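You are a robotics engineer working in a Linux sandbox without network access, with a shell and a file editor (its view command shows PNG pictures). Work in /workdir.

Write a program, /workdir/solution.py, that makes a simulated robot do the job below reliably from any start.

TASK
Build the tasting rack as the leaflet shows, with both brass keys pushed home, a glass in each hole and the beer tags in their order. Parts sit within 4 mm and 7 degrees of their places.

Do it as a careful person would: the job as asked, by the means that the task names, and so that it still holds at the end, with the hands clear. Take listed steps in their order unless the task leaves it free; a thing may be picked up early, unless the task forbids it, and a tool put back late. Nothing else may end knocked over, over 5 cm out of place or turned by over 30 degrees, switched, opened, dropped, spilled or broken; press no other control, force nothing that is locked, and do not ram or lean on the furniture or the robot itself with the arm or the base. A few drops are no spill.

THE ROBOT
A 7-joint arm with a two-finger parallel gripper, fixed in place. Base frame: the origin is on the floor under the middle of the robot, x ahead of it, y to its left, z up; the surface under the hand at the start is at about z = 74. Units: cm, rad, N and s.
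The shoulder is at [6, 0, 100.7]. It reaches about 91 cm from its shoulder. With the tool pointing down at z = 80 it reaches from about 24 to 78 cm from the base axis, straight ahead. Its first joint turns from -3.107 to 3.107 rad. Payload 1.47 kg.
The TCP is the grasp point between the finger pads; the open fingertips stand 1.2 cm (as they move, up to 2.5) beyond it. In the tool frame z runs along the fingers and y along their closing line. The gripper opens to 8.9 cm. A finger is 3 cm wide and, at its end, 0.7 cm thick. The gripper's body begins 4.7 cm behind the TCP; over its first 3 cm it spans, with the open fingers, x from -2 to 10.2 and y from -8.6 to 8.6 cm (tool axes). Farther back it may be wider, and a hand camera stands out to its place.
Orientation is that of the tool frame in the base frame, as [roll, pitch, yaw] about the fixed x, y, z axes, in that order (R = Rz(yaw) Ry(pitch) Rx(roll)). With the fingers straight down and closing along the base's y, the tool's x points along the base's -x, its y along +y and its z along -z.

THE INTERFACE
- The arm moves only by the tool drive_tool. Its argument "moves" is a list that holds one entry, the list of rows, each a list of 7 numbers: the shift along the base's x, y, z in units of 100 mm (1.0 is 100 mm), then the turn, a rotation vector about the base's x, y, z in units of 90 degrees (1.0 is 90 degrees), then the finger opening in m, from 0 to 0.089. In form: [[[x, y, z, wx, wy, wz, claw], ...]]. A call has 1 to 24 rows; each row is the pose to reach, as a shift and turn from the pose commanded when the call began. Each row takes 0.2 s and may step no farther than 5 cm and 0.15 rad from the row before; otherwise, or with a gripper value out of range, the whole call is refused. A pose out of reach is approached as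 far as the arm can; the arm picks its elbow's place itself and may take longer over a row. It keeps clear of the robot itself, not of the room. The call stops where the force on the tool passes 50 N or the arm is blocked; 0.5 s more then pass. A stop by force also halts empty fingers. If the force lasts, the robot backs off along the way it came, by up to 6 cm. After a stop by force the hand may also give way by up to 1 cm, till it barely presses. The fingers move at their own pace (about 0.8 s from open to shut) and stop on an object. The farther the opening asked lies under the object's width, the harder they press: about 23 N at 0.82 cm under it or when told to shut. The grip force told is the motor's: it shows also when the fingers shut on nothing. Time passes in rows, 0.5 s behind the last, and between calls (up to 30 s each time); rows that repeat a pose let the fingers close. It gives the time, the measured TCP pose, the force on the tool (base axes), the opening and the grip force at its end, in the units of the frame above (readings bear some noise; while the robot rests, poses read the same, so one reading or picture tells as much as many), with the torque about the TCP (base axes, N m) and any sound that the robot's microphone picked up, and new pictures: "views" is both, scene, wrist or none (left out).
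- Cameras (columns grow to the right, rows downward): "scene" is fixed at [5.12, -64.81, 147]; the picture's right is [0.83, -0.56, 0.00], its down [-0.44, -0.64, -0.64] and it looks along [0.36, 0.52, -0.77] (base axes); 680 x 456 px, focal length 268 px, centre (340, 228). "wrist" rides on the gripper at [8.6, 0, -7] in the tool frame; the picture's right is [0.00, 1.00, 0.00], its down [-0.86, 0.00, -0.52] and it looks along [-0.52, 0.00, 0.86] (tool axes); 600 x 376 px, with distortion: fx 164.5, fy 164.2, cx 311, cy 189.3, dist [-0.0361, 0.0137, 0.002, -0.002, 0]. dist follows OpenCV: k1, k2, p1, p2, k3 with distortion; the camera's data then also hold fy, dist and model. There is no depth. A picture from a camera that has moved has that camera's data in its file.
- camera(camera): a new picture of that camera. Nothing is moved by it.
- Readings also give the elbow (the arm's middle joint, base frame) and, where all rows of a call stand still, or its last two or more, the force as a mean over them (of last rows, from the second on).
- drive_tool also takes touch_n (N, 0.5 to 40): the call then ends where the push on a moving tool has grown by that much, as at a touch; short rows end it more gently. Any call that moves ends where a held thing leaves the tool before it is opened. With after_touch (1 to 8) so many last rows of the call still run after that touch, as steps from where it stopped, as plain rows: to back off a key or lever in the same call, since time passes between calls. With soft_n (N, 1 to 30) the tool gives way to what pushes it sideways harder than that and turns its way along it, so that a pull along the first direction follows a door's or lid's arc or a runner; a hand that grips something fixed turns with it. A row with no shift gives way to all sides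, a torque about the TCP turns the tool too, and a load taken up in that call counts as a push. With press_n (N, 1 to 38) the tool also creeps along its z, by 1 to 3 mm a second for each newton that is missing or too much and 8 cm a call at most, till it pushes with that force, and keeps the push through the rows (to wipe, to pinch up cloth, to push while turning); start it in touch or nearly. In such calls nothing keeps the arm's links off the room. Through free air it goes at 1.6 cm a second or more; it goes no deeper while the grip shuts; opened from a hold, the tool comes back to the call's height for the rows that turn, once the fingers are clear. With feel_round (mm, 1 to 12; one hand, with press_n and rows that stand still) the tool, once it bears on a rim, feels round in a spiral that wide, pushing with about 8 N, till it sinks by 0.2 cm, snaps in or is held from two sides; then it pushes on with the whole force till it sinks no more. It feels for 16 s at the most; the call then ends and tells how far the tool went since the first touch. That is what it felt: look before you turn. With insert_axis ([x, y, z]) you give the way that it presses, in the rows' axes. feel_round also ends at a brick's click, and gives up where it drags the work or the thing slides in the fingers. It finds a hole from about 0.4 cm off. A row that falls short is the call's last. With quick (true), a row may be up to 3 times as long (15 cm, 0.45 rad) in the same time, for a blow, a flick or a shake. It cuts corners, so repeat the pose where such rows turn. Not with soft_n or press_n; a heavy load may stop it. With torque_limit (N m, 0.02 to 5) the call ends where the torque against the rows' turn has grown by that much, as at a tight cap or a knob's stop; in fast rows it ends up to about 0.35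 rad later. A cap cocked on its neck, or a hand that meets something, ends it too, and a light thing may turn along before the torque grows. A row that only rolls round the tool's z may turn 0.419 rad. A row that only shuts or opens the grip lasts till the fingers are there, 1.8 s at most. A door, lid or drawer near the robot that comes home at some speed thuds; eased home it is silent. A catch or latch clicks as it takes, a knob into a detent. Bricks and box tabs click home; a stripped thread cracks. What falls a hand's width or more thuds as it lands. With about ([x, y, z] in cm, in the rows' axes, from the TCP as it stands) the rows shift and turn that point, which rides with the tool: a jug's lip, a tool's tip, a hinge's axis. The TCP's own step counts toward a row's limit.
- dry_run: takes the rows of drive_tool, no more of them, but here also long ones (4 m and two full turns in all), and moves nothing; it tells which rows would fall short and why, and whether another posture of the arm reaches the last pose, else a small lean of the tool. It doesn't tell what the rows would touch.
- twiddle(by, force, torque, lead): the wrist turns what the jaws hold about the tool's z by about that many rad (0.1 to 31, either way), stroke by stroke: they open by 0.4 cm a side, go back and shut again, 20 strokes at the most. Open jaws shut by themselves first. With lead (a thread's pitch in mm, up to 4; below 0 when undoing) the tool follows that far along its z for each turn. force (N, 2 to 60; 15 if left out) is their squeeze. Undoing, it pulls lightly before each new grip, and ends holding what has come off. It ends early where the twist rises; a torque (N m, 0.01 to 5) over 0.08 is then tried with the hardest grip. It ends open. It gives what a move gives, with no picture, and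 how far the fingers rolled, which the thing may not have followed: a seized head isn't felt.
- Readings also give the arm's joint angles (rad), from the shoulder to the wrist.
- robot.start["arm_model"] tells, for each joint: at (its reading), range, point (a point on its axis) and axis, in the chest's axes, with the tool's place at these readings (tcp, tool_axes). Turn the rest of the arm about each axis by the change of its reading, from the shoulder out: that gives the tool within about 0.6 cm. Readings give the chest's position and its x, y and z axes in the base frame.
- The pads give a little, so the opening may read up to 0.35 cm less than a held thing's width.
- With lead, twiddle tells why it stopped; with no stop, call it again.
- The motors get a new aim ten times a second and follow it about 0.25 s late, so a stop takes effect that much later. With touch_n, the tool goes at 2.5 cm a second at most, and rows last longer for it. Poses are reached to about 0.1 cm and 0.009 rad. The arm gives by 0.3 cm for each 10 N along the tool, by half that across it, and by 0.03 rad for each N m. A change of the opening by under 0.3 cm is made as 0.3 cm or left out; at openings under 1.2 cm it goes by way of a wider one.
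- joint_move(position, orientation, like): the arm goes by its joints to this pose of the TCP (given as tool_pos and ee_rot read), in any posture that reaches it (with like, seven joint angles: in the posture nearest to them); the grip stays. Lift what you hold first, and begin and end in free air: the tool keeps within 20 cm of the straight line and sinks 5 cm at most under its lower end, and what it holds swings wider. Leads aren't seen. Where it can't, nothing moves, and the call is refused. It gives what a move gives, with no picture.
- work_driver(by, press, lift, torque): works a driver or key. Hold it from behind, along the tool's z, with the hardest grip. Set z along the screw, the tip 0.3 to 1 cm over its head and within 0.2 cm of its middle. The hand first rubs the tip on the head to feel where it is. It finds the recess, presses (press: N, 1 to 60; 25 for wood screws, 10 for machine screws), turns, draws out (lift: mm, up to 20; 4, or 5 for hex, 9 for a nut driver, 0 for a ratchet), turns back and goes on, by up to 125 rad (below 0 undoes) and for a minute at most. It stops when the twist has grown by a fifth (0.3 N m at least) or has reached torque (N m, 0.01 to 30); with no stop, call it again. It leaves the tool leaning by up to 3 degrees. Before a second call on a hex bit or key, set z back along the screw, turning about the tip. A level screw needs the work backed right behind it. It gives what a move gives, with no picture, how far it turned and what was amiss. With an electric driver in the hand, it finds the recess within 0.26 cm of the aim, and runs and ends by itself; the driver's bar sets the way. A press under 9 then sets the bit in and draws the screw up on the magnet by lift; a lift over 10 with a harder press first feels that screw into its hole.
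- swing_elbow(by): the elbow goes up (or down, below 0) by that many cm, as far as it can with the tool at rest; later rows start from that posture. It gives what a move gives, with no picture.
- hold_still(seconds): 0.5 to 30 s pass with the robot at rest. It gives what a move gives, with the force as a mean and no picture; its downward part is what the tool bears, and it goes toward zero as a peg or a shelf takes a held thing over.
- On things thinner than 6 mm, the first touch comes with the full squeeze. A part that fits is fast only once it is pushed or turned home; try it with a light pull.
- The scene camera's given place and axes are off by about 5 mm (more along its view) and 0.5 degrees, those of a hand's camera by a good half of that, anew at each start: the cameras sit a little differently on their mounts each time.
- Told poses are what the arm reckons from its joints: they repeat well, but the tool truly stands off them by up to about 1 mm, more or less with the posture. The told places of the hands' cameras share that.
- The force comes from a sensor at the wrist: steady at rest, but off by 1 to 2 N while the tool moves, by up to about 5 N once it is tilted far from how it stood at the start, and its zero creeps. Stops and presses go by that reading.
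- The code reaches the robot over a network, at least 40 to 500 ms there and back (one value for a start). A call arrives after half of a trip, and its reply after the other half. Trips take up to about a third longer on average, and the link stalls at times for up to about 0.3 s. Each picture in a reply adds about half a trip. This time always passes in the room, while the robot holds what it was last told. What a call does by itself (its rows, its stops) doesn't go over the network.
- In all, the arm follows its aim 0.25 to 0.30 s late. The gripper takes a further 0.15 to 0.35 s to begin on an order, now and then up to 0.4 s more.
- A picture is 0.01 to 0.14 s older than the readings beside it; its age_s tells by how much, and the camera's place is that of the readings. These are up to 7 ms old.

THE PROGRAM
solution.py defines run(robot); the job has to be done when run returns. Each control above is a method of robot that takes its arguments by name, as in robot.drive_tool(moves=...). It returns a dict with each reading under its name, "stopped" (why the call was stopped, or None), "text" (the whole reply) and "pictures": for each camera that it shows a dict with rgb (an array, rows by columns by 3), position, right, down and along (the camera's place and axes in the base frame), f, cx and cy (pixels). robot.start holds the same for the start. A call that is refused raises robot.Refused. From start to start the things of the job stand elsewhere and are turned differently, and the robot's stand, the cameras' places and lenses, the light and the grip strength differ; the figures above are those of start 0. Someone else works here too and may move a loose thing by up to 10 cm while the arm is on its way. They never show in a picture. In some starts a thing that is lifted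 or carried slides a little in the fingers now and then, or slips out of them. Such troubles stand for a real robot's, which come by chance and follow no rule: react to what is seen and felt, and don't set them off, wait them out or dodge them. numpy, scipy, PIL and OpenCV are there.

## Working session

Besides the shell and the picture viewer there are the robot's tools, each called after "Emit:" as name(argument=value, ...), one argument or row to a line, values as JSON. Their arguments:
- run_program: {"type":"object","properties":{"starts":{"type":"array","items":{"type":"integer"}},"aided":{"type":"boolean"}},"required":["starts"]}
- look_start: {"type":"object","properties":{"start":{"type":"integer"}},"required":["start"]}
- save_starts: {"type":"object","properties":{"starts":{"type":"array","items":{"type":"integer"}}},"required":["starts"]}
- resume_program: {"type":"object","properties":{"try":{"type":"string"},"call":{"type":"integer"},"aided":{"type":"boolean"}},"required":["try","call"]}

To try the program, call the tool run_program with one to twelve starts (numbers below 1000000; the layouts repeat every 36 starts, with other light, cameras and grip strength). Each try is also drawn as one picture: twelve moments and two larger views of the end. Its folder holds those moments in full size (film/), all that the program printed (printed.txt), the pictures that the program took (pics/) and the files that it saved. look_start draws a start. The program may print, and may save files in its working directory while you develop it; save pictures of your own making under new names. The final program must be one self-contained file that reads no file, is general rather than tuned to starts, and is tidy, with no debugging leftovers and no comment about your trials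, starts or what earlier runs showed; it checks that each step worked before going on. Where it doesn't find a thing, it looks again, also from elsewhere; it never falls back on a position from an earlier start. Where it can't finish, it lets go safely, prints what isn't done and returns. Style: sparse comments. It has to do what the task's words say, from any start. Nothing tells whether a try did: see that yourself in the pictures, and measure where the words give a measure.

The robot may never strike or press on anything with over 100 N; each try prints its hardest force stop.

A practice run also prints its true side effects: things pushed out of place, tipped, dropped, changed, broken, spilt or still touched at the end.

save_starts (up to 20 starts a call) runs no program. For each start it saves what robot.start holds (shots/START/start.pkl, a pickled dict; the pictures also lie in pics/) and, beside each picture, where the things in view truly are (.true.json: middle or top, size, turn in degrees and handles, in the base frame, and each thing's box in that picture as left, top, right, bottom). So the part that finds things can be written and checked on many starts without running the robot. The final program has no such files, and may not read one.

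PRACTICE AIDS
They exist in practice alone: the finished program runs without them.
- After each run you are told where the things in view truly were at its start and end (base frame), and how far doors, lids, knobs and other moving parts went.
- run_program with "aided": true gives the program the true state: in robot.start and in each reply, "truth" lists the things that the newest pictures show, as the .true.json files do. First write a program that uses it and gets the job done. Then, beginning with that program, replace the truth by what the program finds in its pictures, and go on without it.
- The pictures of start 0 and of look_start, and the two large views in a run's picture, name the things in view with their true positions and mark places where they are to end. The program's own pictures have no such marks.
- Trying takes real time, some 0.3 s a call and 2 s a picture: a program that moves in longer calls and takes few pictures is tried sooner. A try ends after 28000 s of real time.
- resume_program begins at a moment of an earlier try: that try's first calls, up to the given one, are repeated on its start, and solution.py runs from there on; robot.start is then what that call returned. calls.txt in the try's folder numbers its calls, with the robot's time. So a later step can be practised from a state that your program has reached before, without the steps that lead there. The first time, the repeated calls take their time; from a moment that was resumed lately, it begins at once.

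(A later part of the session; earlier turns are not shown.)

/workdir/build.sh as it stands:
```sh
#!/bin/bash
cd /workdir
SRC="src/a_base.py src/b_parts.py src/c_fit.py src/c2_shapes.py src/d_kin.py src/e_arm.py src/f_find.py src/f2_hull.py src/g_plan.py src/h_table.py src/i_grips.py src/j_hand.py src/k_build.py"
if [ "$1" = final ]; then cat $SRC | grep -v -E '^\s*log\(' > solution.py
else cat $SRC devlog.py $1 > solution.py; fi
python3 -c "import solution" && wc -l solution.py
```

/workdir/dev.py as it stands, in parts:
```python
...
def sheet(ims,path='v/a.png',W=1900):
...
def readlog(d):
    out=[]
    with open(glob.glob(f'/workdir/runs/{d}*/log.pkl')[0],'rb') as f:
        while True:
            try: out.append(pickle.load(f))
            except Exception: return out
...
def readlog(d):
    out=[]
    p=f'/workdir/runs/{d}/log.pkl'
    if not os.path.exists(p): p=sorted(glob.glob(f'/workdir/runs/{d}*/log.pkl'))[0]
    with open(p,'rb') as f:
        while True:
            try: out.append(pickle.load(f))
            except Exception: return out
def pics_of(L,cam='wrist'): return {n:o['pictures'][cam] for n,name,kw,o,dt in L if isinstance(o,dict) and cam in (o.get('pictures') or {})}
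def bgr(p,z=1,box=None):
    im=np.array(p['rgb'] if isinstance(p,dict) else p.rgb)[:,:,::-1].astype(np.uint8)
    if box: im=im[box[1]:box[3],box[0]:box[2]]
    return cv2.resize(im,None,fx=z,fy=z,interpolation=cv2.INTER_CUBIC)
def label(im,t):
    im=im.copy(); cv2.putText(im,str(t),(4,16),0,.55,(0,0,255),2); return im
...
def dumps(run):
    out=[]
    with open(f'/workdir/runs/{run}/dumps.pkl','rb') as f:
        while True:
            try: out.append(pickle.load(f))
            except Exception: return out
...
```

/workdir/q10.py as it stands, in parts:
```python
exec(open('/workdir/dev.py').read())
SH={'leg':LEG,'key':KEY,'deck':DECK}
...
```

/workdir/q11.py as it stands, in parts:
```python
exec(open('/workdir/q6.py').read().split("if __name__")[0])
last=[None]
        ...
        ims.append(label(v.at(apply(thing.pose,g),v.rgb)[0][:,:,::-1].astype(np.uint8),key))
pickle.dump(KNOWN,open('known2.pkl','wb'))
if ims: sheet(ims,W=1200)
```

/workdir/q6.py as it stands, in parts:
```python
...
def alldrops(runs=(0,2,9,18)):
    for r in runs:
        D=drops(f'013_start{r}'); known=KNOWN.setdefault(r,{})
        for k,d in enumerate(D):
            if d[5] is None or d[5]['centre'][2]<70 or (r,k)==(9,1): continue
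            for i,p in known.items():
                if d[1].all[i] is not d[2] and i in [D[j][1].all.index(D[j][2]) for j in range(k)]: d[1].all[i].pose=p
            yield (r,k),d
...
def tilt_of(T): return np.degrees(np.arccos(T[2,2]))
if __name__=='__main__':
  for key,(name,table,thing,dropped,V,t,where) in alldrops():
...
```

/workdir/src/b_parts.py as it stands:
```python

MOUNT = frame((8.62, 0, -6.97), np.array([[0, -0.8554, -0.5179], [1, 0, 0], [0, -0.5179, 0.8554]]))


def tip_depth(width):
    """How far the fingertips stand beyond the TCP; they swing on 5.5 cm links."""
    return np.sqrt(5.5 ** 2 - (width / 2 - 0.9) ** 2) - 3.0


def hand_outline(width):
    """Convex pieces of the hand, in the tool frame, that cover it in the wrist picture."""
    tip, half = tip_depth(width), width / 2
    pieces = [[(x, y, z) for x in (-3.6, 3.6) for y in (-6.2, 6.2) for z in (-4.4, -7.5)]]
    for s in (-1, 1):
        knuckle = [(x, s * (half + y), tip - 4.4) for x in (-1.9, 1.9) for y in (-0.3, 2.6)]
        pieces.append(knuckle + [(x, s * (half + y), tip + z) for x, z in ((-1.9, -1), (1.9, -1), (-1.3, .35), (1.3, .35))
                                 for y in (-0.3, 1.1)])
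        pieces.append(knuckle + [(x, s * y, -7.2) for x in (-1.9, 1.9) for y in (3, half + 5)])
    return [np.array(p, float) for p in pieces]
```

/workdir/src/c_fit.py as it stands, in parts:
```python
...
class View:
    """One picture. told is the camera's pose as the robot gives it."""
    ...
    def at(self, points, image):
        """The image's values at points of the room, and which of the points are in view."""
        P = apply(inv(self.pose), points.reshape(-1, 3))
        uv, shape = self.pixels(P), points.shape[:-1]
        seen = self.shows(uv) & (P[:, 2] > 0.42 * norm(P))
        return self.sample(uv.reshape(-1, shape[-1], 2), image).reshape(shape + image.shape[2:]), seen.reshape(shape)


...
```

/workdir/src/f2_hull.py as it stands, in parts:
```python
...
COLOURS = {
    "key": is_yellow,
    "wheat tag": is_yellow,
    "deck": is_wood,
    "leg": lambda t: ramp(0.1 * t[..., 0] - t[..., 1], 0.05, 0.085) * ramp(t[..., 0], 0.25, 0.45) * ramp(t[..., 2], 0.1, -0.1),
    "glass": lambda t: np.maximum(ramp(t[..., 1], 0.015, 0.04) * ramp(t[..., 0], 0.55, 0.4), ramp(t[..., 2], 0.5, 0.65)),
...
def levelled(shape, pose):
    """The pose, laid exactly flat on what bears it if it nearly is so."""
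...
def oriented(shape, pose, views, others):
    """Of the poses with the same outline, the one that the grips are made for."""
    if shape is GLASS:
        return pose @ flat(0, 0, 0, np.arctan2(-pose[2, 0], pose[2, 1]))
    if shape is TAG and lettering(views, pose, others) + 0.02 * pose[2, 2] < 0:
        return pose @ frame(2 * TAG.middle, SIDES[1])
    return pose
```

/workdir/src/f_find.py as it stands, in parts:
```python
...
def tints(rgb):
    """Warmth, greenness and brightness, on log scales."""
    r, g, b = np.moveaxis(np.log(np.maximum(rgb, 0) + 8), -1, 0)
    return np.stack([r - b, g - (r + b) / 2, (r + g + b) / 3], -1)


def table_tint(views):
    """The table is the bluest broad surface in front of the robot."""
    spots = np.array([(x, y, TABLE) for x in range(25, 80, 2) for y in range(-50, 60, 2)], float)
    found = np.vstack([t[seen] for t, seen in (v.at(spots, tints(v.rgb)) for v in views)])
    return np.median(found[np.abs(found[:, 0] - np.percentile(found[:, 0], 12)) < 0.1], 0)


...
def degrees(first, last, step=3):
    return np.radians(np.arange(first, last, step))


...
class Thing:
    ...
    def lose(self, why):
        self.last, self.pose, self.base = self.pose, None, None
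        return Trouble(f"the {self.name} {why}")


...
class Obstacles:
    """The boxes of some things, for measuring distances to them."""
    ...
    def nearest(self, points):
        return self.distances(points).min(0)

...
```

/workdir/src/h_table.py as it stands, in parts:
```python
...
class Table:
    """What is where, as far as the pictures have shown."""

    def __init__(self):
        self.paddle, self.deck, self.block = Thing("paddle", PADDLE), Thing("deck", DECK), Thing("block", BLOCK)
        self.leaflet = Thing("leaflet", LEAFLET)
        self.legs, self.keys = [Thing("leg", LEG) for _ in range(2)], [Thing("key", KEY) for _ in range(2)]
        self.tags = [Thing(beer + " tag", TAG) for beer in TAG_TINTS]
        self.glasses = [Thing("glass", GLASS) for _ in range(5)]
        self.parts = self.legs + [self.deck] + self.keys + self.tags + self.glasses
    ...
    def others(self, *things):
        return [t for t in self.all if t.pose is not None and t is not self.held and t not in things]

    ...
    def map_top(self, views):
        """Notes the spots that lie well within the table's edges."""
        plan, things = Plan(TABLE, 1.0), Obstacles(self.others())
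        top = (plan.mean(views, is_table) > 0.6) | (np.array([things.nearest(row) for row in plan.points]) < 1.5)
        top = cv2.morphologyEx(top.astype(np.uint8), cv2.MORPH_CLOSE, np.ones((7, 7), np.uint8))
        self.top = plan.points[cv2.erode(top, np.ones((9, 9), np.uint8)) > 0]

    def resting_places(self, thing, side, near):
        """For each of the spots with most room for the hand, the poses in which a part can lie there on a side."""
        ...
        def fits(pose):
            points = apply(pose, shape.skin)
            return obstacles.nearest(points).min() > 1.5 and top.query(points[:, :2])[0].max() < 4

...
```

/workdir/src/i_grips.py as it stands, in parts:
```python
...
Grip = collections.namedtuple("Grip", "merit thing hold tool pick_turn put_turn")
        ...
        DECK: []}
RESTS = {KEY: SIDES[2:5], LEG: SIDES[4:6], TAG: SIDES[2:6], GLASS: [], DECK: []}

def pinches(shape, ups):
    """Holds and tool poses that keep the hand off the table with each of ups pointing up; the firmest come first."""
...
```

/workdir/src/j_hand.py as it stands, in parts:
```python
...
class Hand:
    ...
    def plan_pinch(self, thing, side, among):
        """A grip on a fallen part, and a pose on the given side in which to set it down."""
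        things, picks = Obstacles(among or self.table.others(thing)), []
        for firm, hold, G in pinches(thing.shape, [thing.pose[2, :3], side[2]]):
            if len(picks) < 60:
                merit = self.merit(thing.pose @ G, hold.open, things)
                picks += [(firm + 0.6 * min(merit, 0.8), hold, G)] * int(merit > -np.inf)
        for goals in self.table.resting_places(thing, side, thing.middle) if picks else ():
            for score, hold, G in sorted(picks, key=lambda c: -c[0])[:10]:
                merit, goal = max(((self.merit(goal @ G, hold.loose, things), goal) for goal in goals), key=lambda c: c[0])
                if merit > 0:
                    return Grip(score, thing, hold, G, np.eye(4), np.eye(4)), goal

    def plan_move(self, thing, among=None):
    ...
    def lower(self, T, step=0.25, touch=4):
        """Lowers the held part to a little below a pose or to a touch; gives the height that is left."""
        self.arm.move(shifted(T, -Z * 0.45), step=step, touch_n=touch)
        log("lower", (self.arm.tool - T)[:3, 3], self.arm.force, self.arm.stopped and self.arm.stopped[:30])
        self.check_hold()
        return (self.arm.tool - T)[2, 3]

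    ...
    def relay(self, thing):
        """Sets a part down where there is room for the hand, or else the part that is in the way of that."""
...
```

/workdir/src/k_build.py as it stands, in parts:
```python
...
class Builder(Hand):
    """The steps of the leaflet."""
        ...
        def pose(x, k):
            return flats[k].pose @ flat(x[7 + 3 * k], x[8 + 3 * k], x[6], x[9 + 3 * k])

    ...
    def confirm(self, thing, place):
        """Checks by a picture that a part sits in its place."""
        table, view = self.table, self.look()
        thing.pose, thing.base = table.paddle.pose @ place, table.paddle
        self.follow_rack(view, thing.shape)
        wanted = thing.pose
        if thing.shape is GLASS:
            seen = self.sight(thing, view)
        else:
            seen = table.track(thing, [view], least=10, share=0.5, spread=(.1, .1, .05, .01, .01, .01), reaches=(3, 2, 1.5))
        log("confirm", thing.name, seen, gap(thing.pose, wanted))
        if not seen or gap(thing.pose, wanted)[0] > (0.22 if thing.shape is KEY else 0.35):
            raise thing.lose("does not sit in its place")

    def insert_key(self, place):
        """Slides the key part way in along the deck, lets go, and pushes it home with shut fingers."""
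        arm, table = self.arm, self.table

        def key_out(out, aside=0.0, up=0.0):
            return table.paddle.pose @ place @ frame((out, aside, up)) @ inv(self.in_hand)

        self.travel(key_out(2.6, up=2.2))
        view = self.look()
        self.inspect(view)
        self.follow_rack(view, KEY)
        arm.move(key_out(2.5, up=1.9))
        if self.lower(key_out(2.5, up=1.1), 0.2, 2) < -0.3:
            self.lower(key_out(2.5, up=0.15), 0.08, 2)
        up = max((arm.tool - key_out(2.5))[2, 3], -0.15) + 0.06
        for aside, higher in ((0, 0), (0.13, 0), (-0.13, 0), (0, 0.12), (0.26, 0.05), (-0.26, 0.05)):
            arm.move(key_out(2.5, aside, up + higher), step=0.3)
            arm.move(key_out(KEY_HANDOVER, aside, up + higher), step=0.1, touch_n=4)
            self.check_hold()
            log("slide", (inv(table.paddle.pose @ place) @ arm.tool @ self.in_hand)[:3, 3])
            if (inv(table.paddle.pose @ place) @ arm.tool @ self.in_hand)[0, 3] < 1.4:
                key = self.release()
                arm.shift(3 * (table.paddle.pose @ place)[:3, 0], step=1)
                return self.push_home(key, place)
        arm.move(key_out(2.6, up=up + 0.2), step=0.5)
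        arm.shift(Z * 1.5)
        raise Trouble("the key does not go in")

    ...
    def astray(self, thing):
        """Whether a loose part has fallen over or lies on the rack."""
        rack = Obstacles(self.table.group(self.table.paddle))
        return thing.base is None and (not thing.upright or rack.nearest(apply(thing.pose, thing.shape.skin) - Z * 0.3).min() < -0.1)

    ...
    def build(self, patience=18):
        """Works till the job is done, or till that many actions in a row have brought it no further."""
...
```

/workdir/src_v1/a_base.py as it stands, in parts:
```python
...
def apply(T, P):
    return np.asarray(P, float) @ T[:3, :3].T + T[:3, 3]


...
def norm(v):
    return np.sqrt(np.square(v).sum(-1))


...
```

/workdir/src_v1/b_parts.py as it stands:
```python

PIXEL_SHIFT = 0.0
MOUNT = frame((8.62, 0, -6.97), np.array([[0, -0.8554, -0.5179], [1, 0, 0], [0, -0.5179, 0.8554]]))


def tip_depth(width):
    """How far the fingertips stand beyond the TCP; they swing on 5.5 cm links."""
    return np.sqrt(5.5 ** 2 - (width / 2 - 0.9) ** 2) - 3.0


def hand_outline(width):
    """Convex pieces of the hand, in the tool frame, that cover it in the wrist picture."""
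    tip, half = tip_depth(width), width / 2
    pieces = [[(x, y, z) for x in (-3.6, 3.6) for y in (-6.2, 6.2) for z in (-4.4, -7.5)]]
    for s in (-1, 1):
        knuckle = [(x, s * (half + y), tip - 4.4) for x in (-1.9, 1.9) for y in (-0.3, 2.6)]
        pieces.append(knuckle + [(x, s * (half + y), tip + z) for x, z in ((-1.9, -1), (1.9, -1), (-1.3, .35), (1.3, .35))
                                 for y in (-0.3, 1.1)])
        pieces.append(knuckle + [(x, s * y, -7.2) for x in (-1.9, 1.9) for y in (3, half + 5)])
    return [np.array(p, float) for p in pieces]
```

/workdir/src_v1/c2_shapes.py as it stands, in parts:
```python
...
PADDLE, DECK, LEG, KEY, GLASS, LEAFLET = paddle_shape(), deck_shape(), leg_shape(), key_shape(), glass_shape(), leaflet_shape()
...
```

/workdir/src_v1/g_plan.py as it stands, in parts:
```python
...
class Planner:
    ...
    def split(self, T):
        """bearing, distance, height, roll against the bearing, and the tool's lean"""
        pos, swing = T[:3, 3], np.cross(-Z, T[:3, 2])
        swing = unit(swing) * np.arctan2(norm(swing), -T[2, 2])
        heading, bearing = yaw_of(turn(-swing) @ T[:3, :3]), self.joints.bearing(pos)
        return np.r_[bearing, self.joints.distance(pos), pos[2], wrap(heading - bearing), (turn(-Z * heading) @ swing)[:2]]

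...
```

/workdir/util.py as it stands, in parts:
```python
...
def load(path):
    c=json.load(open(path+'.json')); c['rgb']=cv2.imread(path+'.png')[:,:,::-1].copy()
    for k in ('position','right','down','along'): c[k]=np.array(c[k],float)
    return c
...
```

```bash
cd /workdir && python3 - <<'EOF'
def sub(path, old, new, count=1):
    s=open(path).read(); assert old in s, (path, old); open(path,'w').write(s.replace(old,new,count))
sub('src/k_build.py','(0.22 if thing.shape is KEY else 0.35)','(0.22 if thing.shape is KEY and not thing.sure else 0.35)')
sub('src/k_build.py','self.lower(key_out(2.5, up=1.1), 0.2, 2)','self.lower(key_out(2.5, up=1.1), 0.2, 3)')
sub('src/h_table.py','[0].max() < 4','[0].max() < 3')
EOF
grep -h "confirm key" runs/012*/notes.txt | awk '{print $5,$6}' | tr -d '(,)' | sed 's/np.float64//g' | awk '{printf "%.2f ", $1}'; echo
cat > q13.py <<'EOF'
exec(open('/workdir/q6.py').read().split("if __name__")[0])
class R: pass
B={}
for key,(name,table,thing,dropped,V,t,where) in alldrops():
    if len(sys.argv)>1 and not any(a in name for a in sys.argv[1:]): continue
    K=pickle.load(open('known2.pkl','rb'))
    r=R(); r.start=pickle.load(open(f'shots/{key[0]}/start.pkl','rb')); b=Builder(r); b.table=table
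    thing.pose=K[key[0]].get(table.all.index(thing))
    if thing.pose is None: continue
    thing.pose=levelled(thing.shape,oriented(thing.shape,thing.pose,V,table.others(thing)))
    W=[View(r.start['pictures']['scene'])]; W[0].tint=tints(W[0].rgb)-table_tint(W); table.map_top(W)
    out=[]; t0=time.time()
    def pick(g): b.g=g
    def put(p):
        g=b.g; l=[np.degrees(np.arccos(-(P@g.tool)[2,2])) for P in (g.thing.pose@g.pick_turn,p)]
        out.append('%s w%.1f m%.1f lean %.0f/%.0f ->%.0f'%('' if g.thing is thing else g.thing.name,g.hold.width,g.merit,*l,tilt_of(p))); g.thing.pose=p; g.thing.base=None
    b.pick,b.set_down=pick,put; tl=tilt_of(thing.pose)
    try:
        for _ in range(4):
            b.relay(thing)
            if not b.astray(thing) and b.g.thing is thing: break
    except Trouble as e: out.append(str(e))
    print(key,name[:5],where,'%.0f'%tl,out,'%.0fs'%(time.time()-t0),flush=True)
EOF
export OMP_NUM_THREADS=1; timeout 570 python3 q13.py
```

```text
0.06 0.04 0.05 0.02 0.04 0.08 0.06 0.03 0.05 0.02 0.08 0.04 0.02 0.09 0.07 0.02 
(0, 0) key free 0 [' w1.4 m2.9 lean 0/0 ->0'] 0s
(0, 1) leg block 65 [' w5.6 m3.2 lean 35/30 ->0'] 1s
(0, 2) pilsn own 90 [' w0.7 m3.1 lean 45/45 ->0'] 1s
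(0, 3) wheat own 90 [' w0.7 m3.1 lean 45/45 ->0'] 0s
(0, 4) pale  block 90 ['amber tag w4.6 m0.4 lean 0/0 ->0', ' w4.2 m3.2 lean 0/0 ->90', ' w4.6 m2.0 lean 45/45 ->0'] 13s
(0, 5) key own 90 [' w1.4 m1.9 lean 50/40 ->0'] 0s
(0, 6) amber paddle 90 [' w4.6 m2.8 lean nan/0 ->90', ' w4.6 m3.5 lean 0/0 ->90', ' w4.6 m3.5 lean 0/0 ->90', ' w4.6 m3.5 lean 0/0 ->90'] 5s
(0, 7) leg free 90 [' w5.6 m3.5 lean 0/0 ->90', ' w5.6 m3.0 lean 45/45 ->0'] 2s
(0, 8) stout block 90 [' w4.2 m3.0 lean 0/0 ->90', ' w4.6 m2.0 lean 45/45 ->0'] 2s
(0, 10) glass free 86 [' w4.8 m1.9 lean 26/60 ->0'] 1s
(2, 0) key free 90 [' w1.4 m2.3 lean 55/35 ->0'] 0s
(2, 1) leg free 90 [' w1.2 m3.2 lean 45/45 ->0'] 0s
(2, 2) pilsn paddle 90 [' w4.2 m3.5 lean 0/0 ->90', ' w4.6 m2.0 lean 45/45 ->0'] 1s
(2, 3) wheat paddle 0 [' w0.7 m2.9 lean 0/0 ->0'] 0s
(2, 4) pale  paddle 90 [' w4.2 m3.2 lean 0/0 ->90', ' w4.6 m2.0 lean 45/45 ->0'] 1s
(2, 5) key free 0 [' w1.6 m2.1 lean 0/0 ->0'] 0s
(2, 6) amber free 90 [' w4.6 m3.5 lean 0/0 ->90', ' w4.6 m3.5 lean 0/0 ->90', ' w4.6 m3.5 lean 0/0 ->90', ' w4.6 m3.5 lean 0/0 ->90'] 3s
(2, 7) leg free 90 ['the leg cannot be reached'] 1s
(2, 8) stout paddle 0 [' w0.7 m2.9 lean 0/0 ->0'] 0s
(9, 0) key block 90 ['pilsner tag w0.7 m1.9 lean 0/0 ->0', ' w3.5 m2.5 lean 5/5 ->90', ' w1.9 m3.4 lean 0/0 ->90', ' w1.9 m3.4 lean 0/0 ->90'] 17s
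(9, 2) wheat paddle 90 [' w4.6 m3.4 lean 0/0 ->90', ' w4.6 m2.0 lean 35/55 ->0'] 1s
(9, 3) pale  paddle 90 [' w4.6 m3.3 lean 0/0 ->90', ' w4.6 m2.0 lean 45/45 ->0'] 1s
(9, 4) key paddle 90 [' w1.4 m2.0 lean 55/35 ->0'] 0s
(9, 5) amber paddle 79 [' w4.6 m2.6 lean 39/40 ->0'] 0s
(9, 6) leg own 90 [' w1.2 m3.0 lean 45/45 ->0'] 1s
(9, 8) glass free 86 [' w4.8 m3.2 lean 41/45 ->0'] 0s
(18, 0) leg own 62 [' w1.2 m2.9 lean 11/55 ->0'] 1s
(18, 2) wheat own 0 [' w0.7 m1.6 lean 0/0 ->0'] 0s
(18, 3) pale  paddle 0 [' w0.7 m2.8 lean 0/0 ->0'] 0s
(18, 4) amber own 90 [' w0.7 m2.9 lean 40/50 ->0'] 1s
(18, 5) leg free 94 ['leg w1.2 m2.9 lean 9/60 ->0', ' w5.6 m3.4 lean 18/10 ->90', ' w5.6 m3.0 lean 45/45 ->0'] 13s
(18, 6) stout paddle 90 [' w4.6 m2.0 lean 45/45 ->0'] 0s
(18, 8) glass free 86 [' w4.8 m3.2 lean 41/45 ->0'] 0s/workdir/q13.py:15: RuntimeWarning: invalid value encountered in arccos
  g=b.g; l=[np.degrees(np.arccos(-(P@g.tool)[2,2])) for P in (g.thing.pose@g.pick_turn,p)]
```

```bash
cd /workdir && python3 - <<'EOF'
def sub(path, old, new, count=1):
    s=open(path).read(); assert old in s, (path, old); open(path,'w').write(s.replace(old,new,count))
sub('src/j_hand.py','''        for goals in self.table.resting_places(thing, side, thing.middle) if picks else ():
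            for score, hold, G in sorted(picks, key=lambda c: -c[0])[:10]:
                merit, goal = max(((self.merit(goal @ G, hold.loose, things), goal) for goal in goals), key=lambda c: c[0])
                if merit > 0:
                    return Grip(score, thing, hold, G, np.eye(4), np.eye(4)), goal
''','''        if not picks:
            return None
        righting = pinches(thing.shape, [side[2], Z])[:1] if side[2, 2] < 0.9 else []
        for goals in self.table.resting_places(thing, side, thing.middle):
            for score, hold, G in sorted(picks, key=lambda c: -c[0])[:10]:
                merits = [sum(self.merit(goal @ T, h.open, things) for _, h, T in [(score, hold, G)] + righting) for goal in goals]
                if max(merits) > 0:
                    return Grip(score, thing, hold, G, np.eye(4), np.eye(4)), goals[np.argmax(merits)]
''')
EOF
cat > q14.py <<'EOF'
exec(open('/workdir/q6.py').read().split("if __name__")[0])
K=pickle.load(open('known2.pkl','rb'))
for key,(name,table,thing,dropped,V,t,where) in alldrops((2,)):
    if key==(2,7):
        print(t['centre'],K[2][table.all.index(thing)]); sheet([bgr(v) for v in V])
        for o in table.others(thing): print(o.name,'%.1f'%Obstacles([o]).nearest(apply(K[2][table.all.index(thing)],LEG.skin)).min(),end='; ')
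EOF
export OMP_NUM_THREADS=1; python3 q14.py;  timeout 570 python3 q13.py amber key 2>&1 | cut -c1-200
```

```text
[23.3, 67.1, 76.8] [[ 0.677 -0.     0.736 20.881]
 [-0.736  0.     0.677 64.917]
 [-0.    -1.     0.    76.875]
 [ 0.     0.     0.     1.   ]]
paddle 29.4; block 12.4; leaflet 30.0; leg 11.6; deck 19.5; key 65.1; key 68.5; pilsner tag 66.3; wheat tag 62.7; pale ale tag 70.6; amber tag 6.0; stout tag 20.1; glass 49.2; glass 80.6; glass 90.2; glass 80.5; glass 90.4; (0, 0) key free 0 [' w1.4 m2.9 lean 0/0 ->0'] 0s
(0, 5) key own 90 [' w1.4 m1.9 lean 50/40 ->0'] 0s
/workdir/q13.py:15: RuntimeWarning: invalid value encountered in arccos
  g=b.g; l=[np.degrees(np.arccos(-(P@g.tool)[2,2])) for P in (g.thing.pose@g.pick_turn,p)]
(0, 6) amber paddle 90 [' w4.6 m2.8 lean nan/0 ->90', ' w4.6 m2.0 lean 45/45 ->0'] 2s
(2, 0) key free 90 [' w1.4 m2.3 lean 55/35 ->0'] 0s
(2, 5) key free 0 [' w1.6 m2.1 lean 0/0 ->0'] 0s
(2, 6) amber free 90 [' w4.6 m3.5 lean 0/0 ->90', ' w4.6 m2.0 lean 45/45 ->0'] 1s
(9, 0) key block 90 ['pilsner tag w0.7 m1.9 lean 0/0 ->0', ' w3.5 m2.5 lean 5/5 ->90', ' w1.4 m2.4 lean 55/35 ->0'] 16s
(9, 4) key paddle 90 [' w1.4 m2.0 lean 55/35 ->0'] 0s
(9, 5) amber paddle 79 [' w4.6 m2.6 lean 39/40 ->0'] 0s
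(18, 4) amber own 90 [' w0.7 m2.9 lean 40/50 ->0'] 1s
```

View /workdir/v/a.png

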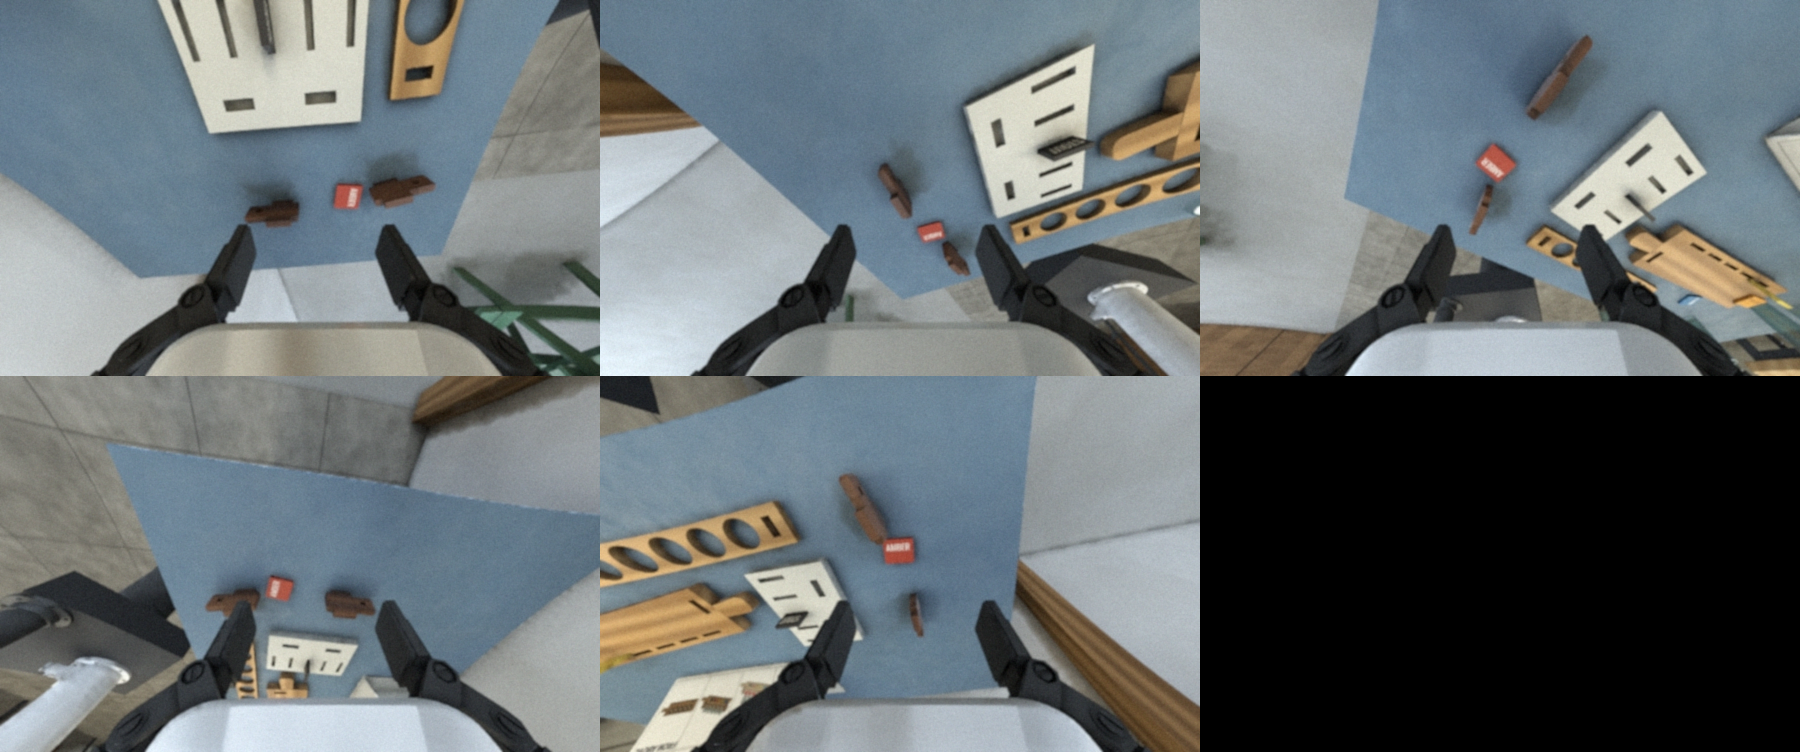

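```bash
cd /workdir && sed -i 's/LEG: SIDES\[4:6\]/LEG: SIDES[2:6]/' src/i_grips.py && export OMP_NUM_THREADS=1 && python3 q13.py leg 2>&1 | cut -c1-200; ./build.sh
```

```text
(0, 1) leg block 65 [' w5.6 m3.2 lean 35/30 ->0'] 1s
(0, 7) leg free 90 [' w5.6 m3.5 lean 0/0 ->90', ' w5.6 m3.0 lean 45/45 ->0'] 1s
(2, 1) leg free 90 [' w1.2 m3.2 lean 45/45 ->0'] 0s
(2, 7) leg free 90 [' w1.2 m3.4 lean 0/0 ->90', ' w1.2 m3.2 lean 45/45 ->0'] 2s
(9, 6) leg own 90 [' w1.2 m3.0 lean 45/45 ->0'] 1s
(18, 0) leg own 62 [' w1.2 m2.9 lean 11/55 ->0'] 1s
(18, 5) leg free 94 ['leg w1.2 m2.9 lean 9/60 ->0', ' w5.6 m3.4 lean 18/10 ->90', ' w5.6 m3.0 lean 45/45 ->0'] 12s
1840 solution.py
```

Emit:
run_program(
  starts=[39,51,59,42,46],
  aided=true,
)

```text
start 39: the program ran to its end; ended at 4367 s after 1485 calls; force stops 0; side effects: none; picture: runs/014_start39/film.png
truly, at the start (base frame, cm): flight paddle middle [47.9, 0.3, 75.1], turned -86.0 degrees; rack leg middle [50.8, 43.4, 78.9], turned -88.0 degrees; brass key middle [37.3, -31.6, 74.9], turned -101.0 degrees; rack leg middle [60.8, 43.8, 78.9], turned -88.0 degrees; brass key middle [54.6, -32.0, 74.9], turned -161.0 degrees; glass deck middle [33.8, 3.7, 74.6], turned -90.0 degrees; flight glass middle [25.0, -11.3, 78.8], turned -80.0 degrees; pilsner tag middle [60.3, 36.8, 76.6], turned -88.0 degrees; flight glass middle [25.1, -19.2, 78.8], turned 113.0 degrees; wheat tag middle [47.7, 36.2, 76.6], turned -88.0 degrees; flight glass middle [45.3, -32.6, 78.8], turned -160.0 degrees; pale ale tag middle [64.5, 37.0, 76.6], turned -88.0 degrees; flight glass middle [61.3, -21.0, 78.8], turned 173.0 degrees; amber tag middle [51.9, 36.4, 76.6], turned -88.0 degrees; flight glass middle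 [44.8, -46.0, 78.8], turned -36.0 degrees; stout tag middle [56.1, 36.6, 76.6], turned -88.0 degrees
truly, at the end (base frame, cm): flight paddle middle [47.9, 0.3, 75.1], turned -86.0 degrees; rack leg middle [50.9, -13.6, 79.4], turned -86.0 degrees; brass key middle [50.9, -13.9, 82.0], turned -86.0 degrees; rack leg middle [48.5, 21.1, 79.4], turned -86.0 degrees; brass key middle [48.6, 21.3, 82.0], turned 94.0 degrees; glass deck middle [49.8, 3.7, 80.5], turned 94.0 degrees; flight glass middle [25.0, -11.3, 78.8], turned -80.0 degrees; pilsner tag middle [42.5, 15.7, 77.0], turned -86.0 degrees; flight glass middle [25.1, -19.2, 78.8], turned 113.0 degrees; wheat tag middle [42.9, 9.5, 77.0], turned -86.0 degrees; flight glass middle [45.3, -32.6, 78.8], turned -160.0 degrees; pale ale tag middle [43.3, 3.3, 77.0], turned -86.0 degrees; flight glass middle [61.3, -21.0, 78.8], turned 173.0 degrees; amber tag middle [43.8, -2.9, 77.0], turned -86.0 degrees; flight glass middle [44.8, -46.0, 78.8], turned -36.0 degrees; stout tag middle [44.8, -8.3, 78.2], turned -84.0 degrees
Trouble: the stout tag slipped out of the fingers
Trouble: the stout tag was not found
Trouble: the stout tag was not found
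Trouble: the stout tag was not found
Trouble: the stout tag was not found
Trouble: the stout tag was not found
Trouble: the stout tag was not found
Trouble: the stout tag was not found
Trouble: the stout tag was not found
Trouble: the stout tag was not found
Trouble: the stout tag was not found
Trouble: the stout tag was not found
Trouble: the stout tag was not found
Trouble: the stout tag was not found
Trouble: the stout tag was not found
Trouble: the stout tag was not found
Trouble: the stout tag was not found
Trouble: the stout tag was not found
Not done: stout tag, glass, glass, glass, glass, glass

start 51: the program ran to its end; ended at 681 s after 348 calls; force stops 0; side effects: none; picture: runs/014_start51/film.png
truly, at the start (base frame, cm): flight paddle middle [53.7, 38.1, 75.1], turned -46.0 degrees; rack leg middle [14.1, 51.0, 78.9], turned -39.0 degrees; brass key middle [81.6, 29.7, 74.9], turned -19.0 degrees; rack leg middle [20.4, 58.7, 78.9], turned -39.0 degrees; brass key middle [63.7, 4.1, 74.9], turned 140.0 degrees; glass deck middle [43.9, 27.0, 74.6], turned -50.0 degrees; flight glass middle [69.7, 8.1, 78.8], turned -154.0 degrees; pilsner tag middle [25.4, 53.7, 76.6], turned -39.0 degrees; flight glass middle [79.1, -2.3, 78.8], turned 15.0 degrees; wheat tag middle [17.4, 43.9, 76.6], turned -39.0 degrees; flight glass middle [42.3, 13.0, 78.8], turned 93.0 degrees; pale ale tag middle [28.0, 56.9, 76.6], turned -39.0 degrees; flight glass middle [76.3, 13.2, 78.8], turned 140.0 degrees; amber tag middle [20.1, 47.2, 76.6], turned -39.0 degrees; flight glass middle [78.5, 35.9, 78.8], turned -52.0 degrees; stout tag middle [22.7, 50.4, 76.6], turned -39.0 degrees
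truly, at the end (base frame, cm): flight paddle middle [53.7, 38.1, 75.0], turned -46.0 degrees; rack leg middle [64.9, 29.5, 79.4], turned -46.0 degrees; brass key middle [65.1, 29.3, 82.0], turned -46.0 degrees; rack leg middle [40.6, 54.3, 79.4], turned -46.0 degrees; brass key middle [40.5, 54.5, 82.0], turned 134.0 degrees; glass deck middle [52.8, 41.9, 80.5], turned 134.0 degrees; flight glass middle [57.1, 37.5, 80.9], turned 173.0 degrees; pilsner tag middle [39.6, 46.3, 77.0], turned -46.0 degrees; flight glass middle [48.4, 46.3, 80.9], turned 135.0 degrees; wheat tag middle [43.9, 41.8, 77.0], turned -45.0 degrees; flight glass middle [61.5, 33.0, 80.9], turned 47.0 degrees; pale ale tag middle [48.2, 37.4, 77.0], turned -46.0 degrees; flight glass middle [52.8, 42.0, 80.9], turned 95.0 degrees; amber tag middle [52.6, 33.0, 77.0], turned -46.0 degrees; flight glass middle [44.1, 50.8, 80.9], turned 7.0 degrees; stout tag middle [56.9, 28.6, 77.0], turned -46.0 degrees
Trouble: the key slipped out of the fingers
Trouble: the key did not stay as it was put

start 59: the program ran to its end; ended at 592 s after 284 calls; force stops 0; side effects: none; picture: runs/014_start59/film.png
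truly, at the start (base frame, cm): flight paddle middle [53.9, -14.1, 75.1], turned -89.0 degrees; rack leg middle [43.4, 30.4, 78.9], turned -105.0 degrees; brass key middle [51.3, -61.7, 74.9], turned 16.0 degrees; rack leg middle [53.0, 27.9, 78.9], turned -105.0 degrees; brass key middle [31.4, -51.1, 74.9], turned -121.0 degrees; glass deck middle [37.6, -9.9, 74.6], turned -85.0 degrees; flight glass middle [52.9, -51.7, 78.8], turned -4.0 degrees; pilsner tag middle [50.5, 21.3, 76.6], turned -105.0 degrees; flight glass middle [40.5, -47.4, 78.8], turned -75.0 degrees; wheat tag middle [38.3, 24.5, 76.6], turned -105.0 degrees; flight glass middle [32.8, -38.2, 78.8], turned -154.0 degrees; pale ale tag middle [54.6, 20.3, 76.6], turned -105.0 degrees; flight glass middle [50.7, -42.3, 78.8], turned -17.0 degrees; amber tag middle [42.4, 23.4, 76.6], turned -105.0 degrees; flight glass middle [73.4, -42.1, 78.8], turned 136.0 degrees; stout tag middle [46.4, 22.4, 76.6], turned -105.0 degrees
truly, at the end (base frame, cm): flight paddle middle [53.9, -14.1, 75.0], turned -89.0 degrees; rack leg middle [56.1, -28.1, 79.4], turned -89.0 degrees; brass key middle [56.0, -28.4, 82.0], turned -89.0 degrees; rack leg middle [55.7, 6.6, 79.4], turned -89.0 degrees; brass key middle [55.6, 6.9, 82.0], turned 91.0 degrees; glass deck middle [55.9, -10.7, 80.5], turned 91.0 degrees; flight glass middle [55.8, -4.6, 80.9], turned -30.0 degrees; pilsner tag middle [49.3, 1.6, 77.0], turned -90.0 degrees; flight glass middle [56.0, -17.0, 80.9], turned -89.0 degrees; wheat tag middle [49.4, -4.6, 77.0], turned -89.0 degrees; flight glass middle [56.0, -23.1, 80.9], turned -168.0 degrees; pale ale tag middle [49.5, -10.8, 77.0], turned -89.0 degrees; flight glass middle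 [55.9, -10.8, 80.9], turned -90.0 degrees; amber tag middle [49.5, -17.0, 77.0], turned -89.0 degrees; flight glass middle [55.6, 1.8, 80.9], turned 82.0 degrees; stout tag middle [49.6, -23.2, 77.0], turned -89.0 degrees
Trouble: the glass slipped out of the fingers

start 42: the program ran to its end; ended at 622 s after 324 calls; force stops 0; side effects: none; picture: runs/014_start42/film.png
truly, at the start (base frame, cm): flight paddle middle [53.6, 33.4, 75.1], turned -39.0 degrees; rack leg middle [20.7, 56.1, 78.9], turned -32.0 degrees; brass key middle [79.0, 6.0, 74.9], turned -86.0 degrees; rack leg middle [26.1, 64.6, 78.9], turned -32.0 degrees; brass key middle [71.7, 9.0, 74.9], turned 141.0 degrees; glass deck middle [44.1, 15.8, 74.6], turned -31.0 degrees; flight glass middle [65.7, -0.4, 78.8], turned -82.0 degrees; pilsner tag middle [31.6, 60.1, 76.6], turned -32.0 degrees; flight glass middle [72.5, -5.8, 78.8], turned -60.0 degrees; wheat tag middle [24.8, 49.5, 76.6], turned -32.0 degrees; flight glass middle [88.1, 0.6, 78.8], turned 156.0 degrees; pale ale tag middle [33.8, 63.7, 76.6], turned -32.0 degrees; flight glass middle [67.0, -16.3, 78.8], turned 161.0 degrees; amber tag middle [27.0, 53.0, 76.6], turned -32.0 degrees; flight glass middle [82.1, -11.1, 78.8], turned 159.0 degrees; stout tag middle [29.3, 56.6, 76.6], turned -32.0 degrees
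truly, at the end (base frame, cm): flight paddle middle [53.6, 33.4, 75.0], turned -39.0 degrees; rack leg middle [65.8, 26.0, 79.4], turned -39.0 degrees; brass key middle [65.9, 25.8, 82.0], turned -39.0 degrees; rack leg middle [38.9, 48.0, 79.4], turned -39.0 degrees; brass key middle [38.7, 48.2, 82.0], turned 141.0 degrees; glass deck middle [52.3, 37.0, 80.5], turned 141.0 degrees; flight glass middle [62.0, 29.1, 80.9], turned -107.0 degrees; pilsner tag middle [38.7, 40.0, 77.0], turned -39.0 degrees; flight glass middle [52.4, 37.0, 80.9], turned -90.0 degrees; wheat tag middle [43.5, 36.0, 77.0], turned 140.0 degrees; flight glass middle [42.7, 45.0, 80.9], turned 166.0 degrees; pale ale tag middle [48.3, 32.1, 77.0], turned -39.0 degrees; flight glass middle [57.0, 33.1, 80.9], turned 152.0 degrees; amber tag middle [53.1, 28.2, 77.0], turned -39.0 degrees; flight glass middle [47.6, 41.0, 80.9], turned 150.0 degrees; stout tag middle [57.9, 24.2, 77.0], turned -39.0 degrees
Trouble: the wheat tag slipped out of the fingers

start 46: the program ran to its end; ended at 552 s after 263 calls; force stops 0; side effects: none; picture: runs/014_start46/film.png
truly, at the start (base frame, cm): flight paddle middle [47.5, 30.6, 75.1], turned -42.0 degrees; rack leg middle [15.0, 61.4, 78.9], turned -61.0 degrees; brass key middle [69.2, 10.2, 74.9], turned -82.0 degrees; rack leg middle [23.7, 66.2, 78.9], turned -61.0 degrees; brass key middle [33.9, 15.8, 74.9], turned 4.0 degrees; glass deck middle [35.7, 25.1, 74.6], turned -44.0 degrees; flight glass middle [54.1, 3.0, 78.8], turned -156.0 degrees; pilsner tag middle [26.4, 59.6, 76.6], turned -61.0 degrees; flight glass middle [59.5, -9.5, 78.8], turned -62.0 degrees; wheat tag middle [15.3, 53.6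, 76.6], turned -61.0 degrees; flight glass middle [76.8, 16.1, 78.8], turned 38.0 degrees; pale ale tag middle [30.1, 61.6, 76.6], turned -61.0 degrees; flight glass middle [85.9, 22.5, 78.8], turned 68.0 degrees; amber tag middle [19.0, 55.6, 76.6], turned -61.0 degrees; flight glass middle [75.6, 2.3, 78.8], turned -95.0 degrees; stout tag middle [22.7, 57.6, 76.6], turned -61.0 degrees
truly, at the end (base frame, cm): flight paddle middle [47.5, 30.6, 75.0], turned -42.0 degrees; rack leg middle [59.3, 22.7, 79.4], turned -42.0 degrees; brass key middle [33.2, 46.0, 82.0], turned 139.0 degrees; rack leg middle [33.4, 45.8, 79.4], turned -41.0 degrees; brass key middle [59.6, 22.5, 82.0], turned -42.0 degrees; glass deck middle [46.4, 34.2, 80.5], turned 138.0 degrees; flight glass middle [55.8, 26.0, 80.9], turned 177.0 degrees; pilsner tag middle [32.9, 37.7, 77.0], turned -42.0 degrees; flight glass middle [51.0, 30.2, 80.9], turned -74.0 degrees; wheat tag middle [37.4, 33.6, 77.0], turned -42.0 degrees; flight glass middle [41.9, 38.3, 80.9], turned -5.0 degrees; pale ale tag middle [42.1, 29.5, 77.0], turned -41.0 degrees; flight glass middle [37.1, 42.4, 80.9], turned 56.0 degrees; amber tag middle [46.8, 25.4, 77.0], turned -41.0 degrees; flight glass middle [46.4, 34.3, 80.9], turned -131.0 degrees; stout tag middle [51.4, 21.2, 77.0], turned -41.0 degrees
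```

```bash
cd /workdir && ls runs/014_start39 && du -sh runs && df -h . | tail -1 && grep -n -E "TROUBLE|locate" runs/014_start39/notes.txt | head -12 | cut -c1-160; python3 - <<'EOF'
exec(open('dev.py').read())
L=readlog('014_start39'); P=pics_of(L)
n0=[n for n,_,_,o,_ in L if 'left the tool' in (o.get('stopped') or '')][0]
ks=[k for k in P if k>n0][:5]; print(n0,ks)
sheet([label(bgr(P[k]),k) for k in ks])
EOF
```

```text
calls.txt
film
film.png
log.pkl
notes.txt
pics
printed.txt
solution.py
2.8G	runs
/dev/vda        252G  4.4G   77G   6% /
178:212 TROUBLE the stout tag slipped out of the fingers stopped in row 4: the held thing left the tool; the commanded pose is now the measured one
201:223 locate stout tag 0.17 [35.116 -7.051 88.178] [-0.075 -0.995  0.069]
227:237 locate stout tag -0.024 [65.956 18.191 80.089] [1. 0. 0.]
251:249 locate stout tag 0.477 [16.728 -4.097 76.653] [ 0.089 -0.173 -0.981]
276:262 locate stout tag 0.343 [ 8.238 -9.714 75.274] [ 0. -1.  0.]
299:273 locate stout tag 0.222 [ 27.393 -20.727  88.235] [ 0.  1. -0.]
322:284 locate stout tag 0.072 [ 51.032 -18.187  75.267] [ 0.009  0.158 -0.987]
323:284 TROUBLE the stout tag was not found None
348:297 locate stout tag 0.166 [35.311 -7.598 88.416] [-0.  1.  0.]
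375:312 locate stout tag 0.011 [66.314 18.118 83.079] [-1. -0.  0.]
399:324 locate stout tag 0.415 [16.953 -4.931 76.513] [ 0.025  0.339 -0.94 ]
423:336 locate stout tag 0.224 [ 11.   -10.68  74.03] [ 0.069  0.997 -0.024]
212 [215, 217, 219, 221, 223]
```

View /workdir/v/a.png

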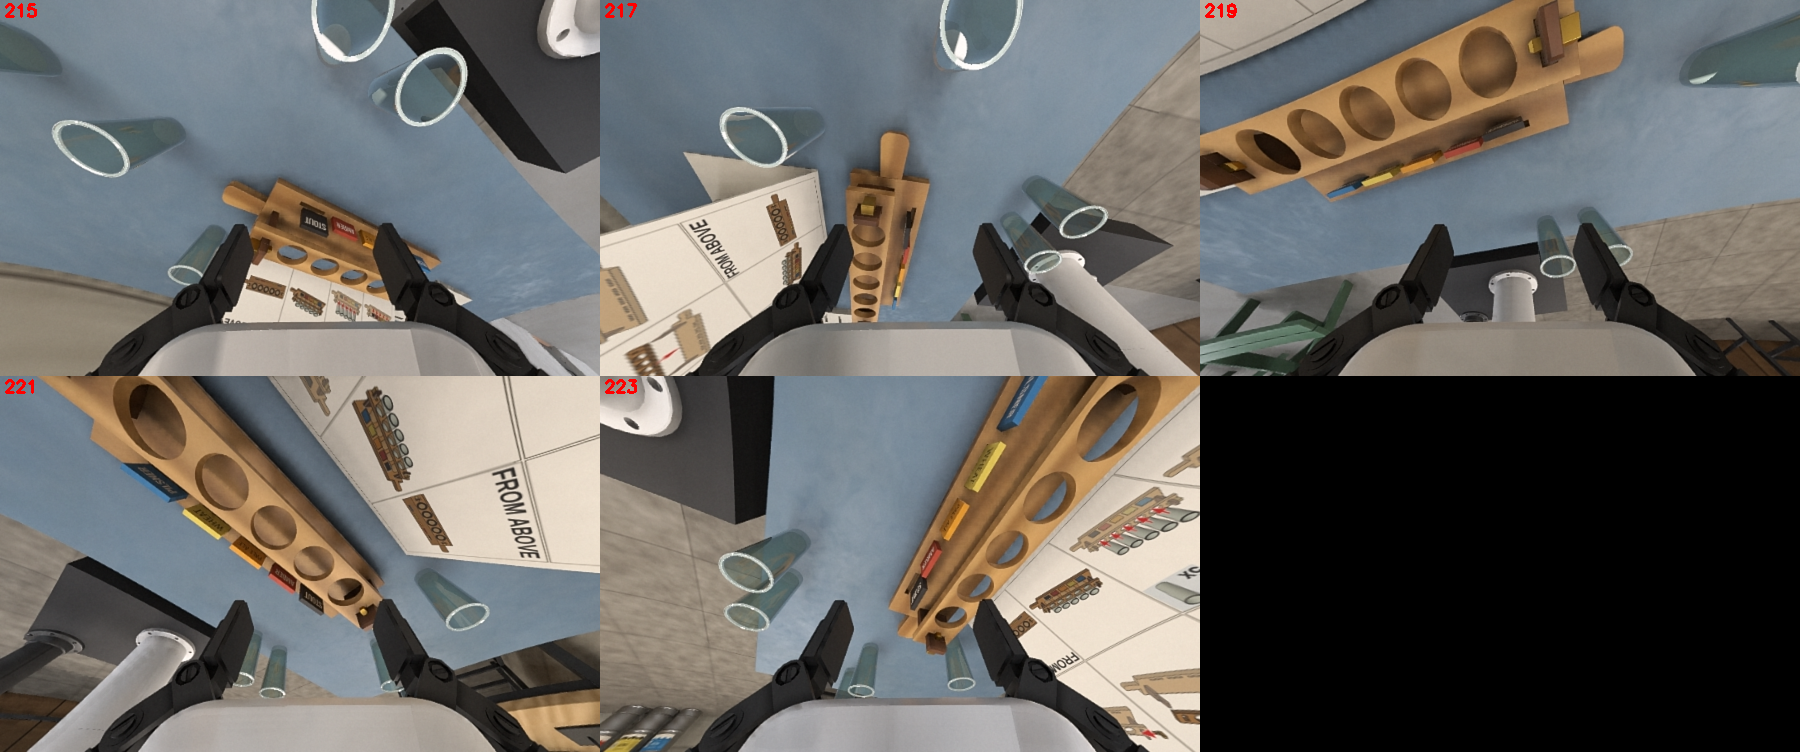

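```bash
cd /workdir && cat >> dev.py <<'EOF'
class Stop(BaseException): pass
class Fake:
    Refused=type('Refused',(Exception,),{})
    def __init__(s,run,last): s.L=readlog(run); s.start=s.L[0][3]; s.n=0; s.last=last
    def __getattr__(s,name):
        def call(**kw):
            s.n+=1
            if s.n>s.last: raise Stop
            assert s.L[s.n][1]==name,(s.n,name,s.L[s.n][1]); return s.L[s.n][3]
        return call
def state_of(table): return [(t.pose,t.base and t.base.name,t.last) for t in table.all],table.top
def table_of(state):
    table=Table(); table.top=state[1]
    for t,(pose,bs,last) in zip(table.all,state[0]): t.pose,t.last=pose,last; t.base={'paddle':table.paddle,'block':table.block}.get(bs)
    return table
def views_of(run,V,tint):
    P=pics_of(readlog(run)); out=[]
    for told,pose in V:
        p=min(P.values(),key=lambda p:norm(np.array(p['position'])-told[:3,3])+norm(np.array(p['right'])-told[:3,0]))
        v=View(p,8.89); v.pose=pose; v.tint=tints(v.rgb)-tint; out.append(v)
    return out
def searches(run):
    L={n:o for n,_,_,o,_ in readlog(run)}
    for n,kind,*d in dumps(run):
        if kind=='search':
            idx,spot,state,V,tint=d; table=table_of(state); thing=table.all[idx]
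            tn={'key':'brass key','leg':'rack leg','deck':'glass deck','glass':'flight glass'}.get(thing.name,thing.name)
            known=[o.middle for o in table.others(thing) if o.name==thing.name]
            c=[t for m in range(n-8,n+1) for t in L[m].get('truth',[]) if t['name']==tn and all(norm(k-t['centre'])>1.5 for k in known)]
            yield n,table,thing,views_of(run,V,tint),spot,c[-1] if c else None
EOF
cat > q15.py <<'EOF'
exec(open('/workdir/dev.py').read())
b=Builder(Fake('014_start39',223))
def loc(thing,views,spot):
    pickle.dump((223,'search',b.table.all.index(thing),spot,state_of(b.table),[(v.told,v.pose) for v in views],b.tint),open('runs/014_start39/dumps.pkl','ab')); raise Stop
b.table.locate=loc
try: b.build()
except Stop: pass
n,table,thing,V,spot,t=next(searches('014_start39')); print(spot,t)
sheet([cv2.cvtColor((COLOURS[thing.name](cv2.GaussianBlur(v.tint,(0,0),.6))*255).astype(np.uint8),cv2.COLOR_GRAY2BGR)//2+bgr(v)//2 for v in V])
for v in V: print(v.at(np.array([t['centre']])+[(0,1,-1),(0,-1,-1),(0,0,-1.5)],v.tint)[0].round(2).tolist())
EOF
export OMP_NUM_THREADS=1; time python3 q15.py
```

```text
Trouble: the stout tag slipped out of the fingers
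[44.285 -9.081 80.888] {'name': 'stout tag', 'centre': [44.8, -8.3, 78.2], 'size': [4.6, 0.7, 4.2], 'yaw': -84.0, 'tilt': 0, 'foot_top_z': [76.1, 80.3]}
[[0.4000000059604645, -0.05000000074505806, -1.2799999713897705], [0.4399999976158142, -0.009999999776482582, -1.3200000524520874], [0.4399999976158142, -0.03999999910593033, -1.309999942779541]]
[[0.4000000059604645, -0.03999999910593033, -0.6899999976158142], [0.6399999856948853, -0.009999999776482582, -1.399999976158142], [0.6299999952316284, -0.019999999552965164, -1.399999976158142]]
[[0.6399999856948853, -0.0, -0.9700000286102295], [0.4300000071525574, -0.019999999552965164, -0.7699999809265137], [0.5699999928474426, -0.0, -0.7699999809265137]]
[[1.1100000143051147, 0.05000000074505806, -1.6699999570846558], [0.9100000262260437, 0.029999999329447746, -1.4900000095367432], [1.7200000286102295, 0.25, -1.7100000381469727]]
[[0.44999998807907104, -0.019999999552965164, -0.9399999976158142], [0.5400000214576721, -0.019999999552965164, -1.0399999618530273], [0.5099999904632568, -0.009999999776482582, -1.0800000429153442]]
real	0m44.519s
user	0m36.686s
sys	0m5.998s
```

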